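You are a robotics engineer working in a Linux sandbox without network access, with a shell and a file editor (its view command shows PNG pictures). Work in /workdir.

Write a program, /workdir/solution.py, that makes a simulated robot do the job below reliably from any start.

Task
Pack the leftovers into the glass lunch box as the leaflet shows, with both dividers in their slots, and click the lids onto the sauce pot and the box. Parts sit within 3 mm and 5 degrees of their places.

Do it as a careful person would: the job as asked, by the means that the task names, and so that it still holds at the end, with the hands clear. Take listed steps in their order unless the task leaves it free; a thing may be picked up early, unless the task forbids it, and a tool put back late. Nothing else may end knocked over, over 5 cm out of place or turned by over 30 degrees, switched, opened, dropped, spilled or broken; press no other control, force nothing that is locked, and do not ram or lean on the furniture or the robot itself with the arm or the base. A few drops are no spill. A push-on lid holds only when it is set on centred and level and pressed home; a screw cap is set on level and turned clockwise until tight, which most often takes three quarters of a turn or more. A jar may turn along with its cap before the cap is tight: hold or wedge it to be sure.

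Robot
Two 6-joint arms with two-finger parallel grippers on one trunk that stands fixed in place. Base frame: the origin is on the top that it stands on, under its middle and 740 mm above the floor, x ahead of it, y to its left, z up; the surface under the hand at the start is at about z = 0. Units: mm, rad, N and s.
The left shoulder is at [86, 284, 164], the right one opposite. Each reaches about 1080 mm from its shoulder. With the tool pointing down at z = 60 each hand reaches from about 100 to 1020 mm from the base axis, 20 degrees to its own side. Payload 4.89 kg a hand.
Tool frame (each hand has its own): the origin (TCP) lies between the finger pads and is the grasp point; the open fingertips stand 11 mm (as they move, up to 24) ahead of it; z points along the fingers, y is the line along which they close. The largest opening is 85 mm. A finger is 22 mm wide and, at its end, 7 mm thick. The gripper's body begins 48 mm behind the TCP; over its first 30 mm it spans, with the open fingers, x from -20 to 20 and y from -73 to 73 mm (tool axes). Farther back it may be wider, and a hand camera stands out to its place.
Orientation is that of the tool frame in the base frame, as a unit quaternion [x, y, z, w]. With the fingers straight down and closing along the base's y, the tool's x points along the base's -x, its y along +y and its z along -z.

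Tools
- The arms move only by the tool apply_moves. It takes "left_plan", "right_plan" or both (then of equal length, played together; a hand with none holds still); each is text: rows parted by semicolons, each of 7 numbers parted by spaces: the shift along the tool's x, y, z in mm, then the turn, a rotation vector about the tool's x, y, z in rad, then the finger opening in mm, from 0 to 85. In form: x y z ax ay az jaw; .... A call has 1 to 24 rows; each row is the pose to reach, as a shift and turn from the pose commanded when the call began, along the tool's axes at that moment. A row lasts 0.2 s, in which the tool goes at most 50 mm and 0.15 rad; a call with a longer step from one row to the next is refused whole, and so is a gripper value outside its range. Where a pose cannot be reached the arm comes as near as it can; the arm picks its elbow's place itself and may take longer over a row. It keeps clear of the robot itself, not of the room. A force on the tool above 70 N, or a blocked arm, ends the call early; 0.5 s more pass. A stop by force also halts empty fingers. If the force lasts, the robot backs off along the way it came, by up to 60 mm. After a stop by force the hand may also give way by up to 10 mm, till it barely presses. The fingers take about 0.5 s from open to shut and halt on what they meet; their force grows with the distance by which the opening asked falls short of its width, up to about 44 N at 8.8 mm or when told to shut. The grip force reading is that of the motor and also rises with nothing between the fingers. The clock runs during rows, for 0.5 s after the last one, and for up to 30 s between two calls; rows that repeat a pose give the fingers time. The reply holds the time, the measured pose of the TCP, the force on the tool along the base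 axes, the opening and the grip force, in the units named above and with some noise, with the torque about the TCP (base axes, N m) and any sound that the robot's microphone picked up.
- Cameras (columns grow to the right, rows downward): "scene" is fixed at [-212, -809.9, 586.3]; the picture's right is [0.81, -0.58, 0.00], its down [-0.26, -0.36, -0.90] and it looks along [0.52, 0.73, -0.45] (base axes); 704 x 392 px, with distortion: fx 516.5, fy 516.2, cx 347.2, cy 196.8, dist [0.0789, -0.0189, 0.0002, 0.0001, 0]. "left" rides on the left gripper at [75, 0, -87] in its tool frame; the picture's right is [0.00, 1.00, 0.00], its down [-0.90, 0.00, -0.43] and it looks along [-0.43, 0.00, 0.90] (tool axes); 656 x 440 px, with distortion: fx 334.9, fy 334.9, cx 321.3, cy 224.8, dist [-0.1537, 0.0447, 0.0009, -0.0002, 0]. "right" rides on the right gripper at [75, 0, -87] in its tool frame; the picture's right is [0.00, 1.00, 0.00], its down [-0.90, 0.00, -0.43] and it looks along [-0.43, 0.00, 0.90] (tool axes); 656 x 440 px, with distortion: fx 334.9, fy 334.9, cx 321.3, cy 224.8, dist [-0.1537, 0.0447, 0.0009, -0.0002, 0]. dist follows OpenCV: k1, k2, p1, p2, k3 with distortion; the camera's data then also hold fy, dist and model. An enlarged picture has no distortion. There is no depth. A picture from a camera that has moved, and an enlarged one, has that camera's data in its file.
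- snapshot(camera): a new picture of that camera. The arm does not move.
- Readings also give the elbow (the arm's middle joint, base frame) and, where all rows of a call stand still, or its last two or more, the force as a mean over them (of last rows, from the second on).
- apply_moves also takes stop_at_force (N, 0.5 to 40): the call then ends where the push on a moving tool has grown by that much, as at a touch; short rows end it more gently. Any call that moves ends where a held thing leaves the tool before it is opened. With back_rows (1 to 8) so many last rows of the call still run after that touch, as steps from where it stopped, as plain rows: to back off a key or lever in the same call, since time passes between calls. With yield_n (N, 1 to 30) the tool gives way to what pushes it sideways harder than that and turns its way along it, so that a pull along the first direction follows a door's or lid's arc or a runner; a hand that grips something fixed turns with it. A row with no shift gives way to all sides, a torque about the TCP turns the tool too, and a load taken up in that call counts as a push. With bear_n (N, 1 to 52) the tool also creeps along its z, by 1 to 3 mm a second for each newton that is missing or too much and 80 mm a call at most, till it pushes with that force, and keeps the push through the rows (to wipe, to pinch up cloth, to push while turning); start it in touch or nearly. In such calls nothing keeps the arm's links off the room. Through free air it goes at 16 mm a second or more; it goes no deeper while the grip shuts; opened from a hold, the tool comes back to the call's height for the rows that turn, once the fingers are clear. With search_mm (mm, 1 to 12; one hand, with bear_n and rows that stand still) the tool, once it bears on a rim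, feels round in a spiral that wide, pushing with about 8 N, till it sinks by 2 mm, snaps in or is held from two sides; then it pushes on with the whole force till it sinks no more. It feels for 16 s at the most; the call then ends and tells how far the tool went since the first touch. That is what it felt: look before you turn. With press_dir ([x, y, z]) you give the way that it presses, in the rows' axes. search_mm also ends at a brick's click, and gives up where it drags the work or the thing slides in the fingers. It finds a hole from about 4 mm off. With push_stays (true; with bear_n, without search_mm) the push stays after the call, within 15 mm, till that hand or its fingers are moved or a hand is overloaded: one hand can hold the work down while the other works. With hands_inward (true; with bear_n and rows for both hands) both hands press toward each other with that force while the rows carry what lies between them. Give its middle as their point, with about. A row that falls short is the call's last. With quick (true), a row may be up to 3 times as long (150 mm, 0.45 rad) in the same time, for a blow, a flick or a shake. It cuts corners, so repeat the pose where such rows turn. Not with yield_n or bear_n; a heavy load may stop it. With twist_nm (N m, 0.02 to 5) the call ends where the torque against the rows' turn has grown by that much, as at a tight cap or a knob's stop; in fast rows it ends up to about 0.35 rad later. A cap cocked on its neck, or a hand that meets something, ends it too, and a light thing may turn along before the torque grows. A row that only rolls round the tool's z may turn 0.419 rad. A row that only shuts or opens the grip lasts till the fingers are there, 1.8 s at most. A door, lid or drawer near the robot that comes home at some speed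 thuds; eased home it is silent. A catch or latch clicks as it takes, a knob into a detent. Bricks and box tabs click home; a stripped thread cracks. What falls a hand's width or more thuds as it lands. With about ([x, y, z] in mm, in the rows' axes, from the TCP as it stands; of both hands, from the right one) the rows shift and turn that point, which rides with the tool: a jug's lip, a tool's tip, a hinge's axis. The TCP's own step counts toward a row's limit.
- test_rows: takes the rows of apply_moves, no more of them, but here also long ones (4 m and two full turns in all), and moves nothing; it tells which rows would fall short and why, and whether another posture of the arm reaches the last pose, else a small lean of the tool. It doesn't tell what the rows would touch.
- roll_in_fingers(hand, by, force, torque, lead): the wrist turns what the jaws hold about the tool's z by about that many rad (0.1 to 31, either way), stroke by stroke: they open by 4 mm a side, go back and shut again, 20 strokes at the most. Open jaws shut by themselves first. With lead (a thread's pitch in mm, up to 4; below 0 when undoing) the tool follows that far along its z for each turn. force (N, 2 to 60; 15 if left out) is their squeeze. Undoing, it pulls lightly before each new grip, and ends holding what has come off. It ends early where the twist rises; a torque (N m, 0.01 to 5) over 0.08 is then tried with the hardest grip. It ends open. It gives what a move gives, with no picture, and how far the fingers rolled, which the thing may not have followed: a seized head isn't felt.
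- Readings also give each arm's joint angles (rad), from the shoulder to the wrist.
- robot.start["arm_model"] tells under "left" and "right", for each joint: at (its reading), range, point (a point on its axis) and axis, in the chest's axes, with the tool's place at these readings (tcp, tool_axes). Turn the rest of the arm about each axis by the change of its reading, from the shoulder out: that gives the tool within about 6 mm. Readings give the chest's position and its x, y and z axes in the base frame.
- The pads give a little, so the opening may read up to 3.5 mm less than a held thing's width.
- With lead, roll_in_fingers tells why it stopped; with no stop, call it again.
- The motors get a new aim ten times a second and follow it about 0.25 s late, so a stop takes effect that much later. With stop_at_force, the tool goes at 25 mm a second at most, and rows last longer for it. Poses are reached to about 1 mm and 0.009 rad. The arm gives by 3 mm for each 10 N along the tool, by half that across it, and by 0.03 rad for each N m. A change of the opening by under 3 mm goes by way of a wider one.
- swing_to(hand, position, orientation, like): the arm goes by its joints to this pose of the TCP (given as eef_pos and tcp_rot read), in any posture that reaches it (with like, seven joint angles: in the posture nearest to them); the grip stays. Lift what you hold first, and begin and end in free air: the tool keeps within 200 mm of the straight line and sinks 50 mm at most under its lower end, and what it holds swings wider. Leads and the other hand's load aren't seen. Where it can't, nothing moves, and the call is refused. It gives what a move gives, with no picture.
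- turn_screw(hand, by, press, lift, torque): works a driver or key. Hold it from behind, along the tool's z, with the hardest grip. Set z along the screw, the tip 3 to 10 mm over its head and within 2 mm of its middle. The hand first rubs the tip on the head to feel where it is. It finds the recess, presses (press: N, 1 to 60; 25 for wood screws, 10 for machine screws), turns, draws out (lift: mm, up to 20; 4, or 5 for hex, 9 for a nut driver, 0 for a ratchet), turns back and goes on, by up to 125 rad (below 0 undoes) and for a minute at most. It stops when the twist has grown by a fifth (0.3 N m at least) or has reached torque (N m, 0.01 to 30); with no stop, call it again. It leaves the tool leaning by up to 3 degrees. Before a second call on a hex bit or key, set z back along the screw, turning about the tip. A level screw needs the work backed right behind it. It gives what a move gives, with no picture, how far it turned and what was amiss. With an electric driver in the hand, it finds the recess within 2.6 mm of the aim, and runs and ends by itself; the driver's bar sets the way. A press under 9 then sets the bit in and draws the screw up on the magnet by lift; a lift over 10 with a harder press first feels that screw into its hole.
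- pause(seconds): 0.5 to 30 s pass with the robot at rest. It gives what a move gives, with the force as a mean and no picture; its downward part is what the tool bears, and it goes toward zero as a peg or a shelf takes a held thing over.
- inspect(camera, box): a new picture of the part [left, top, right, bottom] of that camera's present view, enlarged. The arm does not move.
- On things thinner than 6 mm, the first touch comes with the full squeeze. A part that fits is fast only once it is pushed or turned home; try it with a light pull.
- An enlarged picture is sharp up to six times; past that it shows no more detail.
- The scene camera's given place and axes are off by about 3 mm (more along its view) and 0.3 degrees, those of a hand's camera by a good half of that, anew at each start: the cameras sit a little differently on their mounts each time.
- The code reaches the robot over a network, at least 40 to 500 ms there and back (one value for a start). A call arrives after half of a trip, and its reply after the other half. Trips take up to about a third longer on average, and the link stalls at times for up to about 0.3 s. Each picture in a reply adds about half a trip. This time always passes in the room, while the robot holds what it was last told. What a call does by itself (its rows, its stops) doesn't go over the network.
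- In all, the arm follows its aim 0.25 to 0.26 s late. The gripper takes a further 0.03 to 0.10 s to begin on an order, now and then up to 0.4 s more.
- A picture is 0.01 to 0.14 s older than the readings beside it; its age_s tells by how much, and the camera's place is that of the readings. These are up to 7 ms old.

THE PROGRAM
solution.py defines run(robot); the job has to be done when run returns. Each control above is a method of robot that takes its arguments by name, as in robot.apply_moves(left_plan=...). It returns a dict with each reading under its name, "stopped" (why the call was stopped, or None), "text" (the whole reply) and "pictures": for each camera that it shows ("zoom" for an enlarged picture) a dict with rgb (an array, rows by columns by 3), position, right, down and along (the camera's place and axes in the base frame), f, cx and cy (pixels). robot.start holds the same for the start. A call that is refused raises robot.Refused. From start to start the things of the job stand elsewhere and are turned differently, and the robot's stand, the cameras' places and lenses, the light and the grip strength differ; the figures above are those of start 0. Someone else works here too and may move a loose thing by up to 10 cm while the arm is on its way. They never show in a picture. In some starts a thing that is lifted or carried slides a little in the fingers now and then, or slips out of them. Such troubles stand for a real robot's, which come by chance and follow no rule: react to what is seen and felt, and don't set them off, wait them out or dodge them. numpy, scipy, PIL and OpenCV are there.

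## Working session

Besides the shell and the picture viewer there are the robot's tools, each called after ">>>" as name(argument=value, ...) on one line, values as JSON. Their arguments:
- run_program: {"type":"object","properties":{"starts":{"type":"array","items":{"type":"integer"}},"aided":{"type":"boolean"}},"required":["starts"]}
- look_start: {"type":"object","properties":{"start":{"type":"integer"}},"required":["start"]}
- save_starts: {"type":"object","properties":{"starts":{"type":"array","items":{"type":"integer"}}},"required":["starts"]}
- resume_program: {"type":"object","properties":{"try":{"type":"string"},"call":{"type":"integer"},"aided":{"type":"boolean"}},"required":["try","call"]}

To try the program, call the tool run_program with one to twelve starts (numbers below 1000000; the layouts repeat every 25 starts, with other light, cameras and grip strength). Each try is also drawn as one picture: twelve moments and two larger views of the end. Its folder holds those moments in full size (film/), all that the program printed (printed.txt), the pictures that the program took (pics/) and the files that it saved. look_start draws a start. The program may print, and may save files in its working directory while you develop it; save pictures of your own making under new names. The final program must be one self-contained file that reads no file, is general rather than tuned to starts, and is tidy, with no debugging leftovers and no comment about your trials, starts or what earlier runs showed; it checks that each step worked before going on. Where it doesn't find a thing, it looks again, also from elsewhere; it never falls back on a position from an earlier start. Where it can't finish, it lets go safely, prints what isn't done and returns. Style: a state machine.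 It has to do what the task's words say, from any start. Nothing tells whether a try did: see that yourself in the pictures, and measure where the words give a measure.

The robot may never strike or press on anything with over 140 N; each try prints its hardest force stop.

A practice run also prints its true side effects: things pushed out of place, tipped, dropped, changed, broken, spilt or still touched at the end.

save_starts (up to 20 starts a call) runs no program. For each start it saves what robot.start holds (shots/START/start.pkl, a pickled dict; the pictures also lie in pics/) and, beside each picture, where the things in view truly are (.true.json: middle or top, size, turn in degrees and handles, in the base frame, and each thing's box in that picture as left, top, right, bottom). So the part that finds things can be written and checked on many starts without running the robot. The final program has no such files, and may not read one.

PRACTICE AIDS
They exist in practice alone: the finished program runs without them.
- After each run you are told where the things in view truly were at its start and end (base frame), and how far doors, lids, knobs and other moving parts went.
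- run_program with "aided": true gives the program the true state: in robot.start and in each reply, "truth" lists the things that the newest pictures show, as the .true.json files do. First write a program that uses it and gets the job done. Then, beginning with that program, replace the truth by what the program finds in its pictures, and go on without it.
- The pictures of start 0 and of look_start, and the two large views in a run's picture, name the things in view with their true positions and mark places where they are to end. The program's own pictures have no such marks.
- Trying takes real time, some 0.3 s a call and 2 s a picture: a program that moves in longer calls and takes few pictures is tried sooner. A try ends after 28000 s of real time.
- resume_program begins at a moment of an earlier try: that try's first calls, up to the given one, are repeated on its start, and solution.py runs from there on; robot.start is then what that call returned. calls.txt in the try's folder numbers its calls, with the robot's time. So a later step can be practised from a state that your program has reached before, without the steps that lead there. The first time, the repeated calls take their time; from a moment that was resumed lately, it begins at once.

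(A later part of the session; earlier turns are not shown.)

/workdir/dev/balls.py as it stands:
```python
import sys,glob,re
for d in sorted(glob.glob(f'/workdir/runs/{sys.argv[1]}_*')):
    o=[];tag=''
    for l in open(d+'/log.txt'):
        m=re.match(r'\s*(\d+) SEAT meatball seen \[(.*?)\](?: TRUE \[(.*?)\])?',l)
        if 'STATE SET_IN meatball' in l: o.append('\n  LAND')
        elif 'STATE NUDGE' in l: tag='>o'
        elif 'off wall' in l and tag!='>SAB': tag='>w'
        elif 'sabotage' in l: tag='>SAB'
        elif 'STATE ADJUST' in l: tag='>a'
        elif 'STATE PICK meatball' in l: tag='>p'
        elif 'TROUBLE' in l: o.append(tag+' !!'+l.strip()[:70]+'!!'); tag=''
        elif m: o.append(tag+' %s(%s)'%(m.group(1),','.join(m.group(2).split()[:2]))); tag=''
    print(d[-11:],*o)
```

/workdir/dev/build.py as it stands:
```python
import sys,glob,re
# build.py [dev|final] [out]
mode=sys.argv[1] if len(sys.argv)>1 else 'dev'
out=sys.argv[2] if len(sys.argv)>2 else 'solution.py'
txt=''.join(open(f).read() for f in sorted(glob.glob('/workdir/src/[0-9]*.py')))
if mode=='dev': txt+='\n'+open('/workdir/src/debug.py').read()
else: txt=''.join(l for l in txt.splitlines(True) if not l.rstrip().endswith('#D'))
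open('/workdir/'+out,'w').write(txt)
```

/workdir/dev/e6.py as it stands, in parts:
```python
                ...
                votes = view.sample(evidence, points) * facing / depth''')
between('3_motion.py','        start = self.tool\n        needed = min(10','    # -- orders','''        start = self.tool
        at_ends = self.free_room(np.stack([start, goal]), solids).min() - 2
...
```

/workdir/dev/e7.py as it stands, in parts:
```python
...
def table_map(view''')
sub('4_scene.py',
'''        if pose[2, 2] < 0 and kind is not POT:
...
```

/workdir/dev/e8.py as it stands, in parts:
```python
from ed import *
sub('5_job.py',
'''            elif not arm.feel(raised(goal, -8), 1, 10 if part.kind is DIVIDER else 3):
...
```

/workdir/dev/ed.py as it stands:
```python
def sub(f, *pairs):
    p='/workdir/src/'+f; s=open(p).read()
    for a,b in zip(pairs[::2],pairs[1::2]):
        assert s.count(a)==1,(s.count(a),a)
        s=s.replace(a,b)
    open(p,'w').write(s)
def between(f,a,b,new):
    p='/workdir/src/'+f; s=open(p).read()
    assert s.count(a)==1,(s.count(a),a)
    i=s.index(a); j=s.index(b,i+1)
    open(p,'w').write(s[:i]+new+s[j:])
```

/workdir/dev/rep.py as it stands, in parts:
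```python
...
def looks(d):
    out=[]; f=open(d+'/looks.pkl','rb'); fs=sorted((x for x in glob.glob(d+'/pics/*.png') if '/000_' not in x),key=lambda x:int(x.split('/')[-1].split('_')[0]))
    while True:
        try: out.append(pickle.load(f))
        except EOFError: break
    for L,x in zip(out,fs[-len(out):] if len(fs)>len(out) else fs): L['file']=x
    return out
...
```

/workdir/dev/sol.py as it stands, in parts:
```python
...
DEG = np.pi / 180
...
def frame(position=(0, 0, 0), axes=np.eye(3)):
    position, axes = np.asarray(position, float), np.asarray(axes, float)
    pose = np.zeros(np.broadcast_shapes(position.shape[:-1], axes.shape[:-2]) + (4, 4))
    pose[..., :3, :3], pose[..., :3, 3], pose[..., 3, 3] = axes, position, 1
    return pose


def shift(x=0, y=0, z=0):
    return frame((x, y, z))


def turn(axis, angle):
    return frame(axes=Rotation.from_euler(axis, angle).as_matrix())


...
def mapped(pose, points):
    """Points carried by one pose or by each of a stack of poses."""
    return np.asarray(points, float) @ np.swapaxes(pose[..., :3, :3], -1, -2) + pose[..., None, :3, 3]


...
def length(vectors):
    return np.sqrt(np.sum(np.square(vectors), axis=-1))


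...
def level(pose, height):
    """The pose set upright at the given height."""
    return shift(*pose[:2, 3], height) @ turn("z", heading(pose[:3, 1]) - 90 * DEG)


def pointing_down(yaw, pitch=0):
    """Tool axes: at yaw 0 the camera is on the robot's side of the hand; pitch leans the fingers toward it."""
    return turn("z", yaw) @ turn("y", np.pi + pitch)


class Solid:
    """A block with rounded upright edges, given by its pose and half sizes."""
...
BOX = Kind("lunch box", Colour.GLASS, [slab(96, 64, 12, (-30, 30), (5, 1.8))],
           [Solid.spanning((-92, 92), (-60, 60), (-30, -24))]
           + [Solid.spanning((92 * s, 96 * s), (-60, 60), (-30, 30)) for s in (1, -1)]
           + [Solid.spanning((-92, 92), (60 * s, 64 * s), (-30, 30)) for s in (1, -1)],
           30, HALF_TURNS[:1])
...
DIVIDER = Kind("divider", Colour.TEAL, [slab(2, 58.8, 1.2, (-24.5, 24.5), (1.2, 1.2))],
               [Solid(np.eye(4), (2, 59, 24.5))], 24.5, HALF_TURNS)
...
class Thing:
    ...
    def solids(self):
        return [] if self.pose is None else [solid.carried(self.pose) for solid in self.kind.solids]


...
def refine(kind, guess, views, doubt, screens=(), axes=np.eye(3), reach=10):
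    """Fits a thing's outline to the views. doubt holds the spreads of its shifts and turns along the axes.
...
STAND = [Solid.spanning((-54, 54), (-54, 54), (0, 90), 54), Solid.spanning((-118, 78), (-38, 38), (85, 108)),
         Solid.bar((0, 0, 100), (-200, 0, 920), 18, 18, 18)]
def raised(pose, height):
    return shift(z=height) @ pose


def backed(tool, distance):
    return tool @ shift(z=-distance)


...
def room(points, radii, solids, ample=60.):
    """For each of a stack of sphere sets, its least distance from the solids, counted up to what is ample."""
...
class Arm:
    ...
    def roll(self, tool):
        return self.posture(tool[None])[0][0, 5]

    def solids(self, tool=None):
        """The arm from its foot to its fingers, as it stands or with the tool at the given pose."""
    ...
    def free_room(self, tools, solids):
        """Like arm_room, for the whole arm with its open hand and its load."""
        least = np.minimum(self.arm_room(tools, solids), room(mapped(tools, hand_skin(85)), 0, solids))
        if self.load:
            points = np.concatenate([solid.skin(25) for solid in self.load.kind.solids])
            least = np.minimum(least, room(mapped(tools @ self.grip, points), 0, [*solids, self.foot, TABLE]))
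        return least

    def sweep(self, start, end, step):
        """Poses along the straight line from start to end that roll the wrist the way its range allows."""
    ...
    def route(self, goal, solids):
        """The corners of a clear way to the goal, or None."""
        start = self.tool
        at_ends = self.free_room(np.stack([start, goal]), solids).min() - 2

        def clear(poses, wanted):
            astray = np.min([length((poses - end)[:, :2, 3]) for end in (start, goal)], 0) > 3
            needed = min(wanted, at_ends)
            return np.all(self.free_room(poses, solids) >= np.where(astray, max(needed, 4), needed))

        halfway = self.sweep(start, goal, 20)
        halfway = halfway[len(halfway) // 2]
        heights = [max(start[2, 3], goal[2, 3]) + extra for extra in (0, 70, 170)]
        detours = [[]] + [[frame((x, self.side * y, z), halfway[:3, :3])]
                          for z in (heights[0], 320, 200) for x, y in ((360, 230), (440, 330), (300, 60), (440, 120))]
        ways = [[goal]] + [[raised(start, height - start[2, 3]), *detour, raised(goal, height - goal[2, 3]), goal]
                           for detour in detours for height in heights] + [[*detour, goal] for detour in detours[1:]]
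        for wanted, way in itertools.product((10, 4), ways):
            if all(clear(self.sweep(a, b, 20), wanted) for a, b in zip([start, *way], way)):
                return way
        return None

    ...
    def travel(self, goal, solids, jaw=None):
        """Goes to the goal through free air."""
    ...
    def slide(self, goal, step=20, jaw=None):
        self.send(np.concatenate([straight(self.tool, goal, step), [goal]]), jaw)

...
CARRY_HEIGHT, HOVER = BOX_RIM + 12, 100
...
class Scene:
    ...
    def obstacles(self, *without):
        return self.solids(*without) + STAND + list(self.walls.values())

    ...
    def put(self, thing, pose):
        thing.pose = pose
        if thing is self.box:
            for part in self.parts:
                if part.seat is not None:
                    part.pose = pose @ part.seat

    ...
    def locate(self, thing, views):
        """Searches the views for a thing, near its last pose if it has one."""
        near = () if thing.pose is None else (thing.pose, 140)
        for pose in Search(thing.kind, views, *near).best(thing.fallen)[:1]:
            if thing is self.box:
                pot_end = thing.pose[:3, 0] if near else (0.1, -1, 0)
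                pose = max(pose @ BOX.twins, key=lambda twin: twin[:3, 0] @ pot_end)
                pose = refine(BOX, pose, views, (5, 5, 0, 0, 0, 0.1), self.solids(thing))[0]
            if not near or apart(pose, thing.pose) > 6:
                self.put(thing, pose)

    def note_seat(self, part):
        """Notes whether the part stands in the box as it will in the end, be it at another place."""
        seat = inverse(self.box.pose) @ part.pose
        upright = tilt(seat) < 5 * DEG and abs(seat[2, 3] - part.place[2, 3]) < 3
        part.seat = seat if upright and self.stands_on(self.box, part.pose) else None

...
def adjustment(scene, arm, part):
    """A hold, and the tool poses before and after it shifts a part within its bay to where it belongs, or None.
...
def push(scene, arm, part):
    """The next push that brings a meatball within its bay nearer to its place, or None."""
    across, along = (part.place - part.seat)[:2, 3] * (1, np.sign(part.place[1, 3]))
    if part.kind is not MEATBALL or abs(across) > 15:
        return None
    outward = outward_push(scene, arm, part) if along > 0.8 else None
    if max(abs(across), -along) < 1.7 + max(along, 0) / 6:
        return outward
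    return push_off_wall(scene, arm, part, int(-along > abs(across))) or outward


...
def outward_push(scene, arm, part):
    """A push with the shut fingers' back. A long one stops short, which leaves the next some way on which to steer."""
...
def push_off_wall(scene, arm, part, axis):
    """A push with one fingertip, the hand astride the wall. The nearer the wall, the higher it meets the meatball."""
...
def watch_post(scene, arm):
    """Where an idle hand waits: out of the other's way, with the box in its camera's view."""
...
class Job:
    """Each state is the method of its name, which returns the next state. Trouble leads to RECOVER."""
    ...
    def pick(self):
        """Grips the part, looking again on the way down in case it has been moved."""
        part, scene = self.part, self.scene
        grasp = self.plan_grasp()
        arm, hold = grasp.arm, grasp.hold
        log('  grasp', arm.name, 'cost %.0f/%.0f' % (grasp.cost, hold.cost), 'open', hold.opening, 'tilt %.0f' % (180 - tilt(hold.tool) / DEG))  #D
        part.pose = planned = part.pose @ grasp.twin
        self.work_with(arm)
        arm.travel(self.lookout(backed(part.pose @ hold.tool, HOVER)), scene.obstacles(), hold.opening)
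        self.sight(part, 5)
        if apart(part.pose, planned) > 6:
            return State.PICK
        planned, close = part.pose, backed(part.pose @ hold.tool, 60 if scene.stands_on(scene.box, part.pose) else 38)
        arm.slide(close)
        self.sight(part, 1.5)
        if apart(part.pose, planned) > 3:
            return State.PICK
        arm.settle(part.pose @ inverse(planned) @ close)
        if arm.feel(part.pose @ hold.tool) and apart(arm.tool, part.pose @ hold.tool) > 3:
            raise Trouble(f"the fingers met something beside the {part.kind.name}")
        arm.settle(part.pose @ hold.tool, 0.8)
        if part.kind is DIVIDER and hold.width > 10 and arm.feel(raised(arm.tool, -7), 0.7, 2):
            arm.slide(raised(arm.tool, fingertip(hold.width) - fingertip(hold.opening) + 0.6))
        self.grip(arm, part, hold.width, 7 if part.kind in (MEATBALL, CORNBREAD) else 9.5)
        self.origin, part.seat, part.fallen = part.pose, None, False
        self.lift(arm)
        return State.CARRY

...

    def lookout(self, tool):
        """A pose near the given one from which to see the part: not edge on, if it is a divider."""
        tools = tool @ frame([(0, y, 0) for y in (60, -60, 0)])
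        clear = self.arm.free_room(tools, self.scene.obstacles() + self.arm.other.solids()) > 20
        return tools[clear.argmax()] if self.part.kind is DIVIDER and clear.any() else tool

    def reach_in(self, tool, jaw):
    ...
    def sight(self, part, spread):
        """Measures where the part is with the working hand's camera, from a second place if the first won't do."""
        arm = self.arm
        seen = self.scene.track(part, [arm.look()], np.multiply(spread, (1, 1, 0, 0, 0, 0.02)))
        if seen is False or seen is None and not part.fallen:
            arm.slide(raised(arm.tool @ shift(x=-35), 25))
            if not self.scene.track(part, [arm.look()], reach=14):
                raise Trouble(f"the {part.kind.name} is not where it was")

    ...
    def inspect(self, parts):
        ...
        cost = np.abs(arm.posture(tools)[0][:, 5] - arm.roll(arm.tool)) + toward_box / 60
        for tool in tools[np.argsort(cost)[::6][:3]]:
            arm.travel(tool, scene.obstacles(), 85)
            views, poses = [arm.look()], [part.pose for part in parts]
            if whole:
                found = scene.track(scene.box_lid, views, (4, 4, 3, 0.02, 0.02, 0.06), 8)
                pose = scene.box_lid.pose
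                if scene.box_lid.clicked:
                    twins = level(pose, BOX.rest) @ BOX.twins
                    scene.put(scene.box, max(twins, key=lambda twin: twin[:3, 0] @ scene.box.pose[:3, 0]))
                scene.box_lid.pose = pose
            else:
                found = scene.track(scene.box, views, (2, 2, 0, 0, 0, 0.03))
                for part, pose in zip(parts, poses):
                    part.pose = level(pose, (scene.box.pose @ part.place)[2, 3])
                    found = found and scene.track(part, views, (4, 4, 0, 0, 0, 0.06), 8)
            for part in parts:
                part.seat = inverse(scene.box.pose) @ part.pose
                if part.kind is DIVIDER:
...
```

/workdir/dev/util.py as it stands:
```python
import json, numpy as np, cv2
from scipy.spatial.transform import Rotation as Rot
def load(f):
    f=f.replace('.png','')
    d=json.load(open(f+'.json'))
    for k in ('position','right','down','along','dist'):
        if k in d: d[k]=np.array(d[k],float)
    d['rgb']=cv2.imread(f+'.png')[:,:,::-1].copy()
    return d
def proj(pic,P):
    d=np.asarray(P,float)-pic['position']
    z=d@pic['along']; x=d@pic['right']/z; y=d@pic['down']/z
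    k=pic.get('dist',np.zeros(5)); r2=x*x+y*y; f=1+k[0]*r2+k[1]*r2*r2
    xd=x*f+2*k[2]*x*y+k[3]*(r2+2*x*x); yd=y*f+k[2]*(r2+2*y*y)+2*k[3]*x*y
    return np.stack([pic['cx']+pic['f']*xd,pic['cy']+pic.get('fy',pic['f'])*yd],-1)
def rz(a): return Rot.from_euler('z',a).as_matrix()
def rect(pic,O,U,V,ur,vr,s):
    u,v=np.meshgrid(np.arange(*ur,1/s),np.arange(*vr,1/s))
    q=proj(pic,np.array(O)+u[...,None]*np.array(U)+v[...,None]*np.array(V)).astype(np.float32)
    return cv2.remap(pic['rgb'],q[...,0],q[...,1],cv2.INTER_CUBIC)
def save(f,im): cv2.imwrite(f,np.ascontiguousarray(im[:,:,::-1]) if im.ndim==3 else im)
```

```bash
cd /workdir; awk '$1>=88' runs/028_start86/log.txt | cut -c1-170 | head -24; grep " wall " runs/028_start86/log.txt | cut -c1-100; python3 -c "
import json;print(json.dumps(json.load(open('shots/0/pics/000_right.true.json')))[:2500])"; ls start0 start0/pics; ls *.md dev/*.md notes* 2>/dev/null
```

```text
 88 mv l 164.5 6 [415.2, -32.3, 143.8] F [0.2, 0.2, 0.0] g 85.2 0.2 head pan, tilt: [0.096, 1.091]
 89 fit track lunch box [377.5 -1.9 30. ] tilt 0.0 q 1.0 ERR [ 0.5 -0.9 0. ] y-0.1 truetilt 0
 89 fit track divider [379.2 -33.1 30.5] tilt 0.0 q 1.0 ERR [ 1.2 -1.1 -0.5] y-0.5 truetilt 0
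 89 SEAT divider seen [0.2 1.2 0. ] TRUE [0. 0.5 0.5] yaw 0.0 tilt 0
 89 STATE CHOOSE divider 164.5
 89 STATE PICK meatball 164.5
 90 test every row is in reach
 90 grasp left cost 36/0 open 49 tilt 0
 91 mv l 171.5 12 [327.5, 313.0, 136.5] F [0.1, -0.1, -0.1] g 49.2 0.0 head pan, tilt: [0.096, 1.091]
 92 mv l 174.5 11 [251.8, 604.0, 134.2] F [0.2, 0.5, 0.1] g 49.2 0.1 head pan, tilt: [0.096, 1.091]
 93 fit track meatball [251.5 602.6 16. ] tilt 0.0 q 1.0 ERR [ 0.5 -1.4 0. ] truetilt 0
 94 mv l 176.9 5 [251.9, 602.6, 69.4] F [0.9, -0.9, -1.3] g 49.2 0.1 head pan, tilt: [0.096, 1.091]
 95 fit track meatball [251.5 602.6 16. ] tilt 0.0 q 0.0 ERR [ 96.5 -16.4 0. ] truetilt 40
 96 mv l 178.9 4 [248.8, 638.0, 93.8] F [0.0, -1.2, -0.6] g 49.2 0.1 head pan, tilt: [0.096, 1.091]
 97 fit track meatball [251.5 602.6 16. ] tilt 0.0 q 0.0 ERR [ 96.5 -16.4 0. ] truetilt 39
 97 TROUBLE the meatball is not where it was
 97 STATE RECOVER meatball 178.9
 98 mv l 181.1 5 [247.9, 636.6, 130.1] F [-0.6, -0.2, -0.6] g 49.2 0.0 head pan, tilt: [0.096, 1.091]
 98 STATE SURVEY meatball 181.1
 98 TROUBLE the left arm has no clear way
 98 STATE RECOVER meatball 181.1
 98 STATE SURVEY meatball 181.1
 98 TROUBLE the left arm has no clear way
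 98 STATE RECOVER meatball 181.1
 20 wall 0.04 (np.float64(682.0), np.float64(89.99999999999999))
 20 wall 0.04 (np.float64(680.0), np.float64(0.0))
 36 wall 0.04 (np.float64(686.0), np.float64(89.5))
 36 wall 0.04 (np.float64(680.0), np.float64(0.0))
{"time_s": 0.0, "things": [{"name": "glass lunch box", "centre": [368.0, -19.0, 30.0], "size": [192.0, 128.0, 60.0], "yaw": 43.0, "tilt": 0, "foot_top_z": [0.0, 60.0], "box": [363, -17, 560, 90]}, {"name": "divider", "centre": [297.0, 145.0, 31.0], "size": [4.0, 118.0, 49.0], "yaw": -71.0, "tilt": 0, "foot_top_z": [6.0, 55.0]}, {"name": "meatball", "centre": [125.0, 235.0, 16.0], "size": [34.0, 32.0, 32.0], "yaw": -66.0, "tilt": 0, "foot_top_z": [0.0, 32.0]}, {"name": "meatball", "centre": [460.0, 130.0, 16.0], "size": [34.0, 32.0, 32.0], "yaw": -84.0, "tilt": 0, "foot_top_z": [0.0, 32.0], "box": [533, 58, 569, 90]}, {"name": "meatball", "centre": [497.0, 366.0, 21.0], "size": [34.0, 32.0, 32.0], "yaw": 16.0, "tilt": 0, "foot_top_z": [5.0, 37.0]}, {"name": "cornbread", "centre": [233.0, 447.0, 17.0], "size": [40.0, 76.0, 34.0], "yaw": -37.0, "tilt": 0, "foot_top_z": [0.0, 34.0]}, {"name": "sauce pot lid", "centre": [436.0, -231.0, 6.0], "size": [50.0, 50.0, 11.0], "yaw": 102.0, "tilt": 0, "foot_top_z": [0.0, 11.0], "box": [224, 18, 271, 66]}, {"name": "lunch box lid", "centre": [444.0, -378.0, 21.0], "size": [200.0, 136.0, 41.0], "yaw": 161.0, "tilt": 0, "foot_top_z": [0.0, 41.0], "handles": [[444.0, -378.0, 34.0]], "box": [65, -13, 199, 152]}, {"name": "supper plate", "centre": [421.0, 370.0, 10.0], "size": [210.0, 210.0, 19.0], "yaw": -82.0, "tilt": 0, "foot_top_z": [0.0, 19.0], "box": [655, 64, 659, 105]}, {"name": "leaflet", "centre": [614.0, 9.0, 133.0], "size": [420.0, 193.0, 265.0], "yaw": -93.0, "tilt": 0, "foot_top_z":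 [0.0, 265.0], "box": [238, 104, 659, 390]}, {"name": "drying block", "centre": [289.0, 167.0, 12.0], "size": [90.0, 70.0, 24.0], "yaw": -71.0, "tilt": 0, "foot_top_z": [0.0, 24.0]}]}
start0:
pics

start0/pics:
000_left.json
000_left.png
000_right.json
000_right.png
000_scene.json
000_scene.png
```

View /workdir/start0/pics/000_right.png

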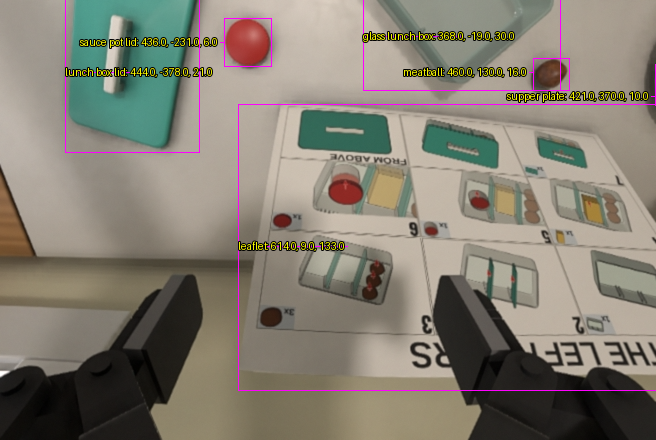

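```bash
cd /workdir; cat > dev/t7.py <<'E'
from rep import *
import pickle
S.LEVEL=0
class R: start=pickle.load(open('/workdir/shots/11/start.pkl','rb'))
L=[x for x in looks('/workdir/runs/028_start86') if x['n']==97][0]
job=Job(R); sc=job.scene
for t,(n,p) in zip(sc.things,L['things']): t.pose=p
sc.walls={'left':Solid(turn('z',89.5*DEG)@shift(886),(200,2000,2000)),'far':Solid(shift(880),(200,2000,2000))}
for a in job.rig.arms: a.post=watch_post(sc,a)
def setp(a,T):
    job.rig.reading[a.name+'_eef_pos']=T[:3,3]; job.rig.reading[a.name+'_tcp_rot']=Rotation.from_matrix(T[:3,:3]).as_quat()
l,r=job.rig.arms; T=raised(L['tool'],36); setp(l,T); setp(r,r.post); print(T.round(2))
goal=shift(340,300,430)@pointing_down(0,.5); sol=sc.obstacles()+r.solids()
print(l.roll(T),l.roll(goal),l.free_room(np.stack([T,goal]),sol)); print(l.free_room(l.sweep(T,goal,20),sol).round()); w=l.route(goal,sol); print(w and [x[:3,3].round() for x in w])
E
python3 dev/t7.py
```

```text
[[  0.06  -1.    -0.   248.8 ]
 [ -1.    -0.06  -0.   638.  ]
 [  0.     0.    -1.   129.8 ]
 [  0.     0.     0.     1.  ]]
0.28916461436557966 -0.03119365031828174 [-17.95193521  60.        ]
[-3. 10. 23. 37. 50. 60. 60. 60. 60. 60. 60. 60. 60. 60. 60. 60. 60. 60. 60. 60. 60. 60. 60. 60.]
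None
```

```bash
cd /workdir/dev; python3 - <<'E'
from ed import *
sub('3_motion.py',
'''        at_ends = self.free_room(np.stack([start, goal]), solids).min() - 2
''','''        at_start, at_goal = self.free_room(np.stack([start, goal]), solids) - 2
''',
'''            astray = np.min([length((poses - end)[:, :2, 3]) for end in (start, goal)], 0) > 3
            needed = min(wanted, at_ends)
            return np.all(self.free_room(poses, solids) >= np.where(astray, max(needed, 4), needed))
''','''            gone, left = (length((poses - end)[:, :2, 3]) for end in (start, goal))
            least = np.where((gone > 3) & (left > 3), np.minimum(max(at_start, -30) + gone / 3, 4), -np.inf)
            return np.all(self.free_room(poses, solids) >= np.maximum(min(wanted, at_start, at_goal), least))
''')
sub('4_scene.py',
'''                pot_end = thing.pose[:3, 0] if near else (0.1, -1, 0)
                pose = max(pose @ BOX.twins, key=lambda twin: twin[:3, 0] @ pot_end)
                pose = refine(BOX, pose, views, (5, 5, 0, 0, 0, 0.1), self.solids(thing))[0]
''','''                pose = refine(BOX, self.way_round(pose), views, (5, 5, 0, 0, 0, 0.1), self.solids(thing))[0]
''',
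'''    def note_seat(self, part):''','''    def way_round(self, box_pose):
        """The box's ends are alike. The meatballs get the left one unless it is cramped, and then keep it."""
        twins = box_pose @ BOX.twins
        if self.box.pose is not None:
            return twins[np.argmax(twins[:, :3, 0] @ self.box.pose[:3, 0])]
        ends = mapped(twins, [(-160, 0, 70)])
        return twins[np.argmax(room(ends, 0, STAND + self.leaflet.solids()) + ends[:, 0, 1] / 50)]

    def note_seat(self, part):''',
'''    outward = outward_push(scene, arm, part) if along > 0.8 else None
    if max(abs(across), -along) < 1.7 + max(along, 0) / 6:
        return outward
    return push_off_wall(scene, arm, part, int(-along > abs(across))) or outward
''','''    if max(abs(across), -along) > 1.7 + max(along, 0) / 6:
        off_wall = push_off_wall(scene, arm, part, int(-along > abs(across)))
        if off_wall or abs(across) > 3 and adjustment(scene, arm, part):
            return off_wall
    return outward_push(scene, arm, part) if along > 0.8 else None
''')
sub('5_job.py',
'''                    twins = level(pose, BOX.rest) @ BOX.twins
                    scene.put(scene.box, max(twins, key=lambda twin: twin[:3, 0] @ scene.box.pose[:3, 0]))
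''','''                    scene.put(scene.box, scene.way_round(level(pose, BOX.rest)))
''',
'''    def lookout(self, tool):
        """A pose near the given one from which to see the part: not edge on, if it is a divider."""
        tools = tool @ frame([(0, y, 0) for y in (60, -60, 0)])
        clear = self.arm.free_room(tools, self.scene.obstacles() + self.arm.other.solids()) > 20
        return tools[clear.argmax()] if self.part.kind is DIVIDER and clear.any() else tool
''','''    def beside(self, tool, *offsets):
        """The tool pose at the first of the offsets at which the arm is clear, or else as it is."""
        tools = tool @ frame(offsets)
        clear = self.arm.free_room(tools, self.scene.obstacles() + self.arm.other.solids()) > 20
        return tools[clear.argmax()] if clear.any() else tool
''',
'''        arm.travel(self.lookout(backed(part.pose @ hold.tool, HOVER)), scene.obstacles(), hold.opening)
''','''        hover, off_edge = backed(part.pose @ hold.tool, HOVER), 60 * (part.kind is DIVIDER)
        arm.travel(self.beside(hover, (0, off_edge, 0), (0, -off_edge, 0)), scene.obstacles(), hold.opening)
''',
'''            arm.slide(raised(arm.tool @ shift(x=-35), 25))
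''','''            arm.slide(self.beside(backed(arm.tool, 25), (-35, 0, 0), (0, 30, 0), (0, -30, 0), (20, 0, 0)))
''')
E
cd ..; python3 dev/build.py dev dev/sol.py; python3 dev/t7.py | tail -1; ls shots | tr '\n' ' '
```

```text
[array([340., 300., 430.])]
0 1 10 11 12 13 14 2 3 4 5 6 7 8 9 
```

```bash
cd /workdir; python3 dev/build.py dev; python3 -m py_compile solution.py; head -30 dev/w5.py; ls dev
```

```text
from v5 import *
S.LEVEL=1
# replay of examine: run start from to part-index
for run,st,a,b,k,spot,reach in eval(sys.argv[1]):
    rig,sc=setup(run,st,b); Ls=[L for L in looks(f'/workdir/runs/{run}_start{st}') if a<L['n']<=b]; DBG['truth']=Ls[-1]['truth']
    p=sc.things[4+k]; t=time.time(); print(sc.examine(p,[view(L) for L in Ls],frame(spot),reach), p.pose is not None and (p.pose[:3,3].round(1),round(tilt(p.pose)/DEG)),round(time.time()-t,1))
ballgrip.py
balls.py
base0.py
base1.py
build.py
e1.py
e2.py
e3.py
e4.py
e5.py
e6.py
e7.py
e8.py
ed.py
lg.sh
mont.py
nud.py
rep.py
sol.py
sol_023.py
sol_old.py
stat.py
sum.py
t1.py
t10.py
t11.py
t2.py
t3.py
t4.py
t5.py
t6.py
t7.py
t8.py
t9.py
u1.py
u2.py
u3.py
u4.py
u5.py
u6.py
u7.py
u8.py
u9.py
util.py
v1.py
v2.py
v3.py
v4.py
v5.py
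v6.py
v7.py
v8.py
v9.py
w1.py
w2.py
w3.py
w4.py
w5.py
w6.py
w7.py
w8.py
w9.py
x1.py
```

>>> run_program(starts=[81,82,86,88], aided=true)

```text
start 81: the program ran to its end; ended at 776 s after 396 calls; force stops 0; side effects: none; picture: runs/029_start81/film.png
truly, at the start (base frame, mm): glass lunch box middle [220.0, -40.0, 30.0], turned 167.0 degrees; divider middle [224.0, 149.0, 31.0], turned -72.0 degrees; divider middle [239.0, 104.0, 31.0], turned -72.0 degrees; meatball middle [239.0, 349.0, 16.0], turned -171.0 degrees; meatball middle [411.0, 139.0, 16.0], turned 165.0 degrees; meatball middle [601.0, 382.0, 16.0], turned -75.0 degrees; cornbread middle [84.0, 160.0, 17.0], turned -95.0 degrees; sauce pot middle [392.0, -59.0, 18.0], turned 173.0 degrees; sauce pot lid middle [402.0, 24.0, 6.0], turned -3.0 degrees; lunch box lid middle [287.0, -300.0, 21.0], turned -30.0 degrees; leaflet middle [619.0, -78.0, 133.0], turned -88.0 degrees; supper plate middle [360.0, 342.0, 10.0], turned -90.0 degrees
truly, at the end (base frame, mm): glass lunch box middle [222.0, -42.0, 30.0], turned 167.0 degrees; divider middle [192.0, -36.0, 31.0], turned 167.0 degrees; divider middle [253.0, -48.0, 31.0], turned -13.0 degrees; meatball middle [290.0, -17.0, 22.0], turned 175.0 degrees; meatball middle [283.0, -54.0, 22.0], turned 113.0 degrees; meatball middle [273.0, -94.0, 22.0], turned -56.0 degrees; cornbread middle [84.0, 160.0, 17.0], turned -95.0 degrees; sauce pot middle [392.0, -59.0, 18.0], turned 173.0 degrees; sauce pot lid middle [402.0, 24.0, 6.0], turned -3.0 degrees; lunch box lid middle [287.0, -300.0, 21.0], turned -30.0 degrees; supper plate middle [360.0, 342.0, 10.0], turned -90.0 degrees; drying block middle [232.0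, 126.0, 12.0], turned -71.0 degrees
Not done: cornbread, sauce pot, pot lid, box lid. Last trouble: stopped in row 9 (left hand): the held thing left the tool; the commanded pose is now the measured one.
setbacks 2

start 82: the program ran to its end; ended at 629 s after 412 calls; force stops 0; side effects: none; picture: runs/029_start82/film.png
truly, at the start (base frame, mm): glass lunch box middle [205.0, 15.0, 30.0], turned -177.0 degrees; divider middle [218.0, 188.0, 31.0], turned -88.0 degrees; divider middle [220.0, 140.0, 31.0], turned -88.0 degrees; meatball middle [386.0, 22.0, 16.0], turned -44.0 degrees; meatball middle [471.0, 241.0, 16.0], turned -100.0 degrees; meatball middle [363.0, 403.0, 21.0], turned -144.0 degrees; cornbread middle [173.0, 313.0, 17.0], turned -166.0 degrees; sauce pot middle [220.0, -133.0, 18.0], turned 29.0 degrees; sauce pot lid middle [367.0, -206.0, 6.0], turned -64.0 degrees; lunch box lid middle [345.0, -400.0, 21.0], turned 159.0 degrees; leaflet middle [627.0, -2.0, 133.0], turned -92.0 degrees; supper plate middle [418.0, 376.0, 10.0], turned -87.0 degrees; drying block middle [219.0, 164.0, 12.0], turned -88.0 degrees
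truly, at the end (base frame, mm): glass lunch box middle [205.0, 14.0, 30.0], turned -176.0 degrees; divider middle [175.0, 11.0, 31.0], turned -176.0 degrees; divider middle [237.0, 16.0, 31.0], turned -176.0 degrees; meatball middle [265.0, 55.0, 22.0], turned 9.0 degrees; meatball middle [269.0, -19.0, 22.0], turned 149.0 degrees; meatball middle [267.0, 18.0, 22.0], turned 106.0 degrees; cornbread middle [173.0, 313.0, 17.0], turned -166.0 degrees; sauce pot middle [220.0, -133.0, 18.0], turned 29.0 degrees; sauce pot lid middle [367.0, -206.0, 6.0], turned -64.0 degrees; lunch box lid middle [345.0, -400.0, 21.0], turned 159.0 degrees; supper plate middle [418.0, 376.0, 10.0], turned -87.0 degrees; drying block middle [219.0, 164.0, 12.0], turned -89.0 degrees
Not done: cornbread, sauce pot, pot lid, box lid. Last trouble: stopped in row 1 (left hand): the held thing left the tool; the commanded pose is now the measured one.
setbacks 1

start 86: the program ran to its end; ended at 565 s after 333 calls; force stops 0; side effects: none; picture: runs/029_start86/film.png
truly, at the start (base frame, mm): glass lunch box middle [377.0, -1.0, 30.0], turned 91.0 degrees; divider middle [219.0, 291.0, 31.0], turned -76.0 degrees; divider middle [231.0, 244.0, 31.0], turned -76.0 degrees; meatball middle [292.0, 135.0, 16.0], turned -115.0 degrees; meatball middle [394.0, 545.0, 16.0], turned 24.0 degrees; cornbread middle [543.0, 340.0, 17.0], turned -133.0 degrees; sauce pot middle [143.0, 22.0, 18.0], turned 5.0 degrees; sauce pot lid middle [240.0, -37.0, 6.0], turned 81.0 degrees; lunch box lid middle [324.0, -300.0, 21.0], turned 160.0 degrees; leaflet middle [567.0, 61.0, 133.0], turned -88.0 degrees; supper plate middle [310.0, 442.0, 10.0], turned -90.0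 degrees; drying block middle [225.0, 268.0, 12.0], turned -76.0 degrees
truly, at the end (base frame, mm): glass lunch box middle [378.0, 0.0, 30.0], turned 91.0 degrees; divider middle [379.0, -31.0, 31.0], turned -89.0 degrees; divider middle [377.0, 31.0, 31.0], turned -89.0 degrees; meatball middle [340.0, 62.0, 22.0], turned -119.0 degrees; meatball middle [377.0, 62.0, 22.0], turned -82.0 degrees; meatball middle [416.0, 64.0, 22.0], turned -96.0 degrees; cornbread middle [543.0, 340.0, 17.0], turned -133.0 degrees; sauce pot middle [143.0, 22.0, 18.0], turned 5.0 degrees; sauce pot lid middle [240.0, -37.0, 6.0], turned 81.0 degrees; lunch box lid middle [324.0, -300.0, 21.0], turned 160.0 degrees; supper plate middle [310.0, 442.0, 10.0], turned -90.0 degrees; drying block middle [225.0, 265.0, 12.0], turned -76.0 degrees; leaflet middle [567.0, 61.0, 133.0], turned -88.0 degrees
Not done: cornbread, sauce pot, pot lid, box lid.
setbacks 0

start 88: the program ran to its end; ended at 555 s after 356 calls; force stops 0; side effects: none; picture: runs/029_start88/film.png
truly, at the start (base frame, mm): glass lunch box middle [290.0, 3.0, 30.0], turned -162.0 degrees; divider middle [356.0, 185.0, 31.0], turned -76.0 degrees; divider middle [368.0, 138.0, 31.0], turned -76.0 degrees; meatball middle [149.0, 179.0, 16.0], turned -93.0 degrees; meatball middle [138.0, 88.0, 16.0], turned -94.0 degrees; meatball middle [467.0, 112.0, 16.0], turned 104.0 degrees; cornbread middle [554.0, 308.0, 17.0], turned -1.0 degrees; sauce pot middle [478.0, -103.0, 18.0], turned -87.0 degrees; sauce pot lid middle [421.0, -191.0, 6.0], turned 87.0 degrees; lunch box lid middle [444.0, -337.0, 21.0], turned 176.0 degrees; leaflet middle [624.0, -15.0, 133.0], turned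 -90.0 degrees; supper plate middle [360.0, 342.0, 10.0], turned -90.0 degrees; drying block middle [362.0, 161.0, 12.0], turned -76.0 degrees
truly, at the end (base frame, mm): glass lunch box middle [292.0, 1.0, 30.0], turned -160.0 degrees; divider middle [263.0, -10.0, 31.0], turned 20.0 degrees; divider middle [320.0, 12.0, 31.0], turned -160.0 degrees; meatball middle [337.0, 58.0, 22.0], turned 86.0 degrees; meatball middle [363.0, -14.0, 22.0], turned 158.0 degrees; meatball middle [351.0, 21.0, 22.0], turned 53.0 degrees; cornbread middle [554.0, 308.0, 17.0], turned -1.0 degrees; sauce pot middle [478.0, -103.0, 18.0], turned -87.0 degrees; sauce pot lid middle [421.0, -191.0, 6.0], turned 87.0 degrees; lunch box lid middle [444.0, -337.0, 21.0], turned 176.0 degrees; supper plate middle [360.0, 342.0, 10.0], turned -90.0 degrees; drying block middle [362.0, 161.0, 12.0], turned -76.0 degrees
Not done: cornbread, sauce pot, pot lid, box lid.
setbacks 0
```

```bash
cd /workdir; python3 dev/balls.py 029
```

```text
029_start81 
  LAND >p 128(-7.4,13.7) >w !!132 TROUBLE the fingers met something beside the meatball!!  151(-7.4,13.8) >w 165(-0.7,13.4) >o 180(-1.,5.2) >o 193(0.1,0.) >p !!205 TROUBLE stopped in row 9 (left hand): the held thing left the tool!! 
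  LAND >p 259(-0.9,-13.4) >o 271(1.3,-6.) >o 283(0.2,-1.2) >SAB 299(-2.3,3.5) >w 312(-3.8,0.5) >w 325(0.8,0.7) 
  LAND >p 364(-0.2,-1.) >SAB 380(-8.1,-0.7) >w 393(-0.2,-1.)  395(0.3,-0.)  395(2.1,0.4)  395(-0.2,-1.)
029_start82 
  LAND >p 147(-5.9,11.6) >w 157(1.6,12.3) >o 167(-0.4,3.8) >o 182(0.1,1.) 
  LAND >p 207(1.6,-11.5) >o 219(-0.1,-5.2) >o 234(0.6,-0.) >SAB 249(-7.,-1.) >w 265(0.8,-1.1) 
  LAND >p 295(2.1,2.) >w 311(1.7,1.6) >w 324(0.3,1.9) >SAB 340(3.7,2.5) >w 356(1.2,2.9) >a !!373 TROUBLE stopped in row 1 (left hand): the held thing left the tool!!  392(-2.3,-0.7) >w 409(0.9,-0.2)  411(0.2,1.1)  411(1.2,-1.1)  411(0.8,-0.2)
029_start86 
  LAND >p 125(5.,13.2) >w 138(-0.5,14.6) >o 149(-0.6,5.5) >o 164(-0.4,1.4) 
  LAND >p 191(1.4,-12.6) >o 201(-0.1,-4.) >o 210(-0.6,0.9) >SAB 231(-10.2,5.4) >w 243(-1.7,5.6) >w 255(-2.1,3.5) >w 271(-1.5,1.3) 
  LAND >p 302(-1.,-0.9) >SAB 315(-4.1,-0.5) >w 330(0.3,0.4)  332(-0.6,1.7)  332(-1.,1.)  332(0.3,0.4)
029_start88 
  LAND >p 134(-5.,12.3) >w 148(-0.4,12.2) >o 163(0.1,4.6) >o 178(0.6,0.5) 
  LAND >p 207(-1.3,-10.5) >o 221(0.2,-4.8) >o 236(-0.4,0.4) >SAB 265(-7.2,3.9) >w 281(1.5,3.8) >w 297(0.7,-0.5) 
  LAND >p 327(-0.3,0.2) >SAB 340(-10.3,0.2) >w 353(0.,0.9)  355(0.9,0.3)  355(0.5,-0.4)  355(-0.1,0.9)
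```

```bash
cd /workdir; ls; ls runs | tail -5; wc -l src/*.py; cat src/debug.py; cat dev/build.py
```

```text
__pycache__
dev
old
pics
runs
shots
solution.py
src
start0
028_start86
029_start81
029_start82
029_start86
029_start88
   319 src/1_geometry.py
   379 src/2_vision.py
   283 src/3_motion.py
   432 src/4_scene.py
   586 src/5_job.py
   106 src/debug.py
  2105 total
import pickle as _pickle
LEVEL = 1
LOGF = None
DBG = {'truth': [], 'n': 0, 'job': None}
np.set_printoptions(suppress=True, linewidth=250)
def log(*a, level=1):
    if LOGF is not None: print('%3d' % DBG['n'], ' '.join(' '.join(str(x).split()) for x in a), file=LOGF, flush=True)
    elif level <= LEVEL: print(*a)
class Spy:
    def __init__(s, robot):
        global LOGF
        LOGF = open('log.txt', 'w'); s.r = robot; s.start = robot.start; DBG['pk'] = open('looks.pkl', 'wb')
    def __getattr__(s, name):
        f = getattr(s.r, name)
        if name == 'Refused': return f
        def g(**k):
            DBG['n'] += 1
            r = f(**k)
            if 'truth' in r: DBG['truth'] = r['truth']
            return r
        return g
def log_move(rig, order):
    L = rig.reading; h = 'left' if 'left_plan' in order else 'right'
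    extra = [l[:90] for l in L['text'].split('\n') if not l.startswith(('left_', 'right_', 'chest', 'clock', 'hardest', 'stops so', 'truth', 'left joints', 'right joints'))]
    log('    mv', h[0], L['clock'], order[h + '_plan'].count(';') + 1, L[h + '_eef_pos'], 'F', L[h + '_force'], 'g', L[h + '_finger_gap'], L[h + '_grasp_force'], *[f'{k}={v}' for k, v in order.items() if 'plan' not in k], *extra)
def log_picture(arm, picture, screens):
    job = DBG['job']
    things = [(t.kind.name, t.pose) for t in job.scene.things] if job else []
    _pickle.dump(dict(n=DBG['n'], arm=arm.name, pic={k: v for k, v in picture.items() if k != 'rgb'}, screens=[(s.pose, s.half, s.rounding) for s in screens], offset=arm.eye.offset, cast=arm.eye.cast, tool=arm.tool, gap=arm.gap, things=things, truth=DBG['truth']), DBG['pk']); DBG['pk'].flush()
TRUE_NAMES = {'lunch box': 'glass lunch box', 'box lid': 'lunch box lid', 'pot lid': 'sauce pot lid', 'plate': 'supper plate'}
def true_of(kind, pose):
    T = [t for t in DBG['truth'] if t['name'] == TRUE_NAMES.get(kind.name, kind.name)]
    return min(T, key=lambda t: length(t['centre'] - pose[:3, 3])) if T else None
def log_fit(tag, kind, pose, q=None):
    t = true_of(kind, pose); o = ''
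    if t: o = f"ERR {(pose[:3, 3] - t['centre']).round(1)} " + ('' if kind.is_round else 'y%.1f' % ((heading(pose[:3, 0]) / DEG - t['yaw'] + 90) % 180 - 90)) + f" truetilt {t['tilt']}"
    log('  fit', tag, kind.name, pose[:3, 3].round(1), 'tilt %.1f' % (tilt(pose) / DEG), 'q', q and round(q, 2), o)
def log_seat(part, box):
    t, b = true_of(part.kind, part.pose), true_of(BOX, box.pose); o = ''
    if t and b:
        B = frame(b['centre']) @ turn('z', b['yaw'] * DEG)
        if B[:3, 0] @ box.pose[:3, 0] < 0: B = B @ HALF_TURNS[0]
        o = f"TRUE {(mapped(inverse(B), [t['centre']])[0] - part.place[:3, 3]).round(1)} yaw {(t['yaw'] - b['yaw'] + 90) % 180 - 90} tilt {t['tilt']}"
    log('  SEAT', part.kind.name, 'seen', ((inverse(box.pose) @ part.pose)[:3, 3] - part.place[:3, 3]).round(1), o)
DRILL = None
if DRILL:
    _choose, _carry = Job.choose, Job.carry
    def choose(self):
        sc = self.scene
        if 'rng' not in DBG:
            DBG['rng'] = np.random.default_rng(int(self.robot.start['pictures']['left']['rgb'].sum())); DBG['drops'] = {}
            DBG['want'] = [sc.parts[abs(i)] for i in DRILL]
            for i in DRILL:
                if i < 0: DBG['drops'][sc.parts[-i]] = 1
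            sc.parts = DBG['want'] + [p for p in sc.parts if p not in DBG['want']]
        self.reviewed = True
        if all(p.packed for p in DBG['want']) or len(self.setbacks) > len(DRILL) + 3: return State.FINISH
        return _choose(self)
    def carry(self):
        arm, part, rng = self.arm, self.part, DBG['rng']
        if part not in DBG['drops']:
            DBG['drops'][part] = 1
            self.landing = landing(self.scene, arm, part, arm.grip, arm.width)[0]
            way = arm.sweep(arm.tool, self.over_landing(CARRY_HEIGHT), 32)
            for pitch in np.array([80, 65, 50, 35]) * DEG * {MEATBALL: 0, POT: 0.45, BOX_LID: 0.2, DIVIDER: 0.2}.get(part.kind, 1):
                mid = way[int(rng.uniform(.1, .6) * len(way))]
                sol = self.scene.obstacles(part)
                goals = [raised(mid, 30) @ turn('z', yaw) @ turn('x' if part.kind is DIVIDER else 'y', pitch * s) for s in (1, -1) for yaw in (0, 1.5, -1.5, 3)]
                goals = [g for g in goals if arm.free_room(g[None], sol + arm.other.solids())[0] > 20 and arm.route(g, sol + arm.other.solids())]
                if goals and pitch:
                    arm.travel(goals[0], sol); way = np.stack([arm.tool] * 4); break
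            k = max(1, int(rng.uniform(.15, .8) * len(way)))
            rows = arm.rows(way[:k + 2], arm.jaw); key = list(rows)[0]; r = rows[key].split(';')
            r = r[:k - 1] + [' '.join(x.split()[:6] + [str(min(85, arm.width + 6))]) for x in r[k - 1:]]
            self.rig.move(**{key: ';'.join(r)}); arm.set_jaw(0)
            raise Trouble('DRILL DROP')
        return _carry(self)
    Job.choose, Job.carry = choose, carry
BALL_DRILL = True
if BALL_DRILL:
    _choose2, _set_in2, _push2 = Job.choose, Job.set_in, push
    def choose(self):
        global push
        sc, part, arm = self.scene, self.part, self.arm
        rng = DBG.setdefault('rng', np.random.default_rng(int(self.robot.start['pictures']['left']['rgb'].sum())))
        if part and part.kind is MEATBALL and part.packed and part not in DBG:
            DBG[part] = 1
            if part.place[1, 3] and rng.random() < .5:
                keep = part.place; part.place = shift(y=np.sign(keep[1, 3]) * 4.5) @ keep
                push = outward_push; self.nudge(); part.seat = part.place; part.pose = sc.box.pose @ part.seat; part.place = keep
            s, d = rng.choice([-1, 1]), rng.choice([2.5, 4, 7, 10, 13])
            keep = part.place; part.place = shift(x=s * .01) @ part.seat
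            p = push_off_wall(sc, arm, part, 0); part.place = keep
            if p:
                T = frame(sc.box.pose[:3, 0] * s * d); push = lambda *a: p._replace(end=T @ p.end, clear=T @ p.clear)
                log('  NOTE sabotage', s * d); self.nudge()
            push = _push2; part.packed = False; part.corrections = 1
            return State.CHECK
        if all(p.packed for p in sc.meatballs): self.inspect(sc.meatballs); return State.FINISH
        return _choose2(self)
    def set_in(self):
        if self.part.kind is MEATBALL and self.part.place[1, 3] and DBG['rng'].random() < .5:
            self.landing = shift(x=DBG['rng'].uniform(-11, 11)) @ self.landing; DBG[self.part] = 1
            self.arm.settle(self.over_landing(BOX_RIM + 5))
        return _set_in2(self)
    Job.choose, Job.set_in = choose, set_in
import sys,glob,re
# build.py [dev|final] [out]
mode=sys.argv[1] if len(sys.argv)>1 else 'dev'
out=sys.argv[2] if len(sys.argv)>2 else 'solution.py'
txt=''.join(open(f).read() for f in sorted(glob.glob('/workdir/src/[0-9]*.py')))
if mode=='dev': txt+='\n'+open('/workdir/src/debug.py').read()
else: txt=''.join(l for l in txt.splitlines(True) if not l.rstrip().endswith('#D'))
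open('/workdir/'+out,'w').write(txt)
```

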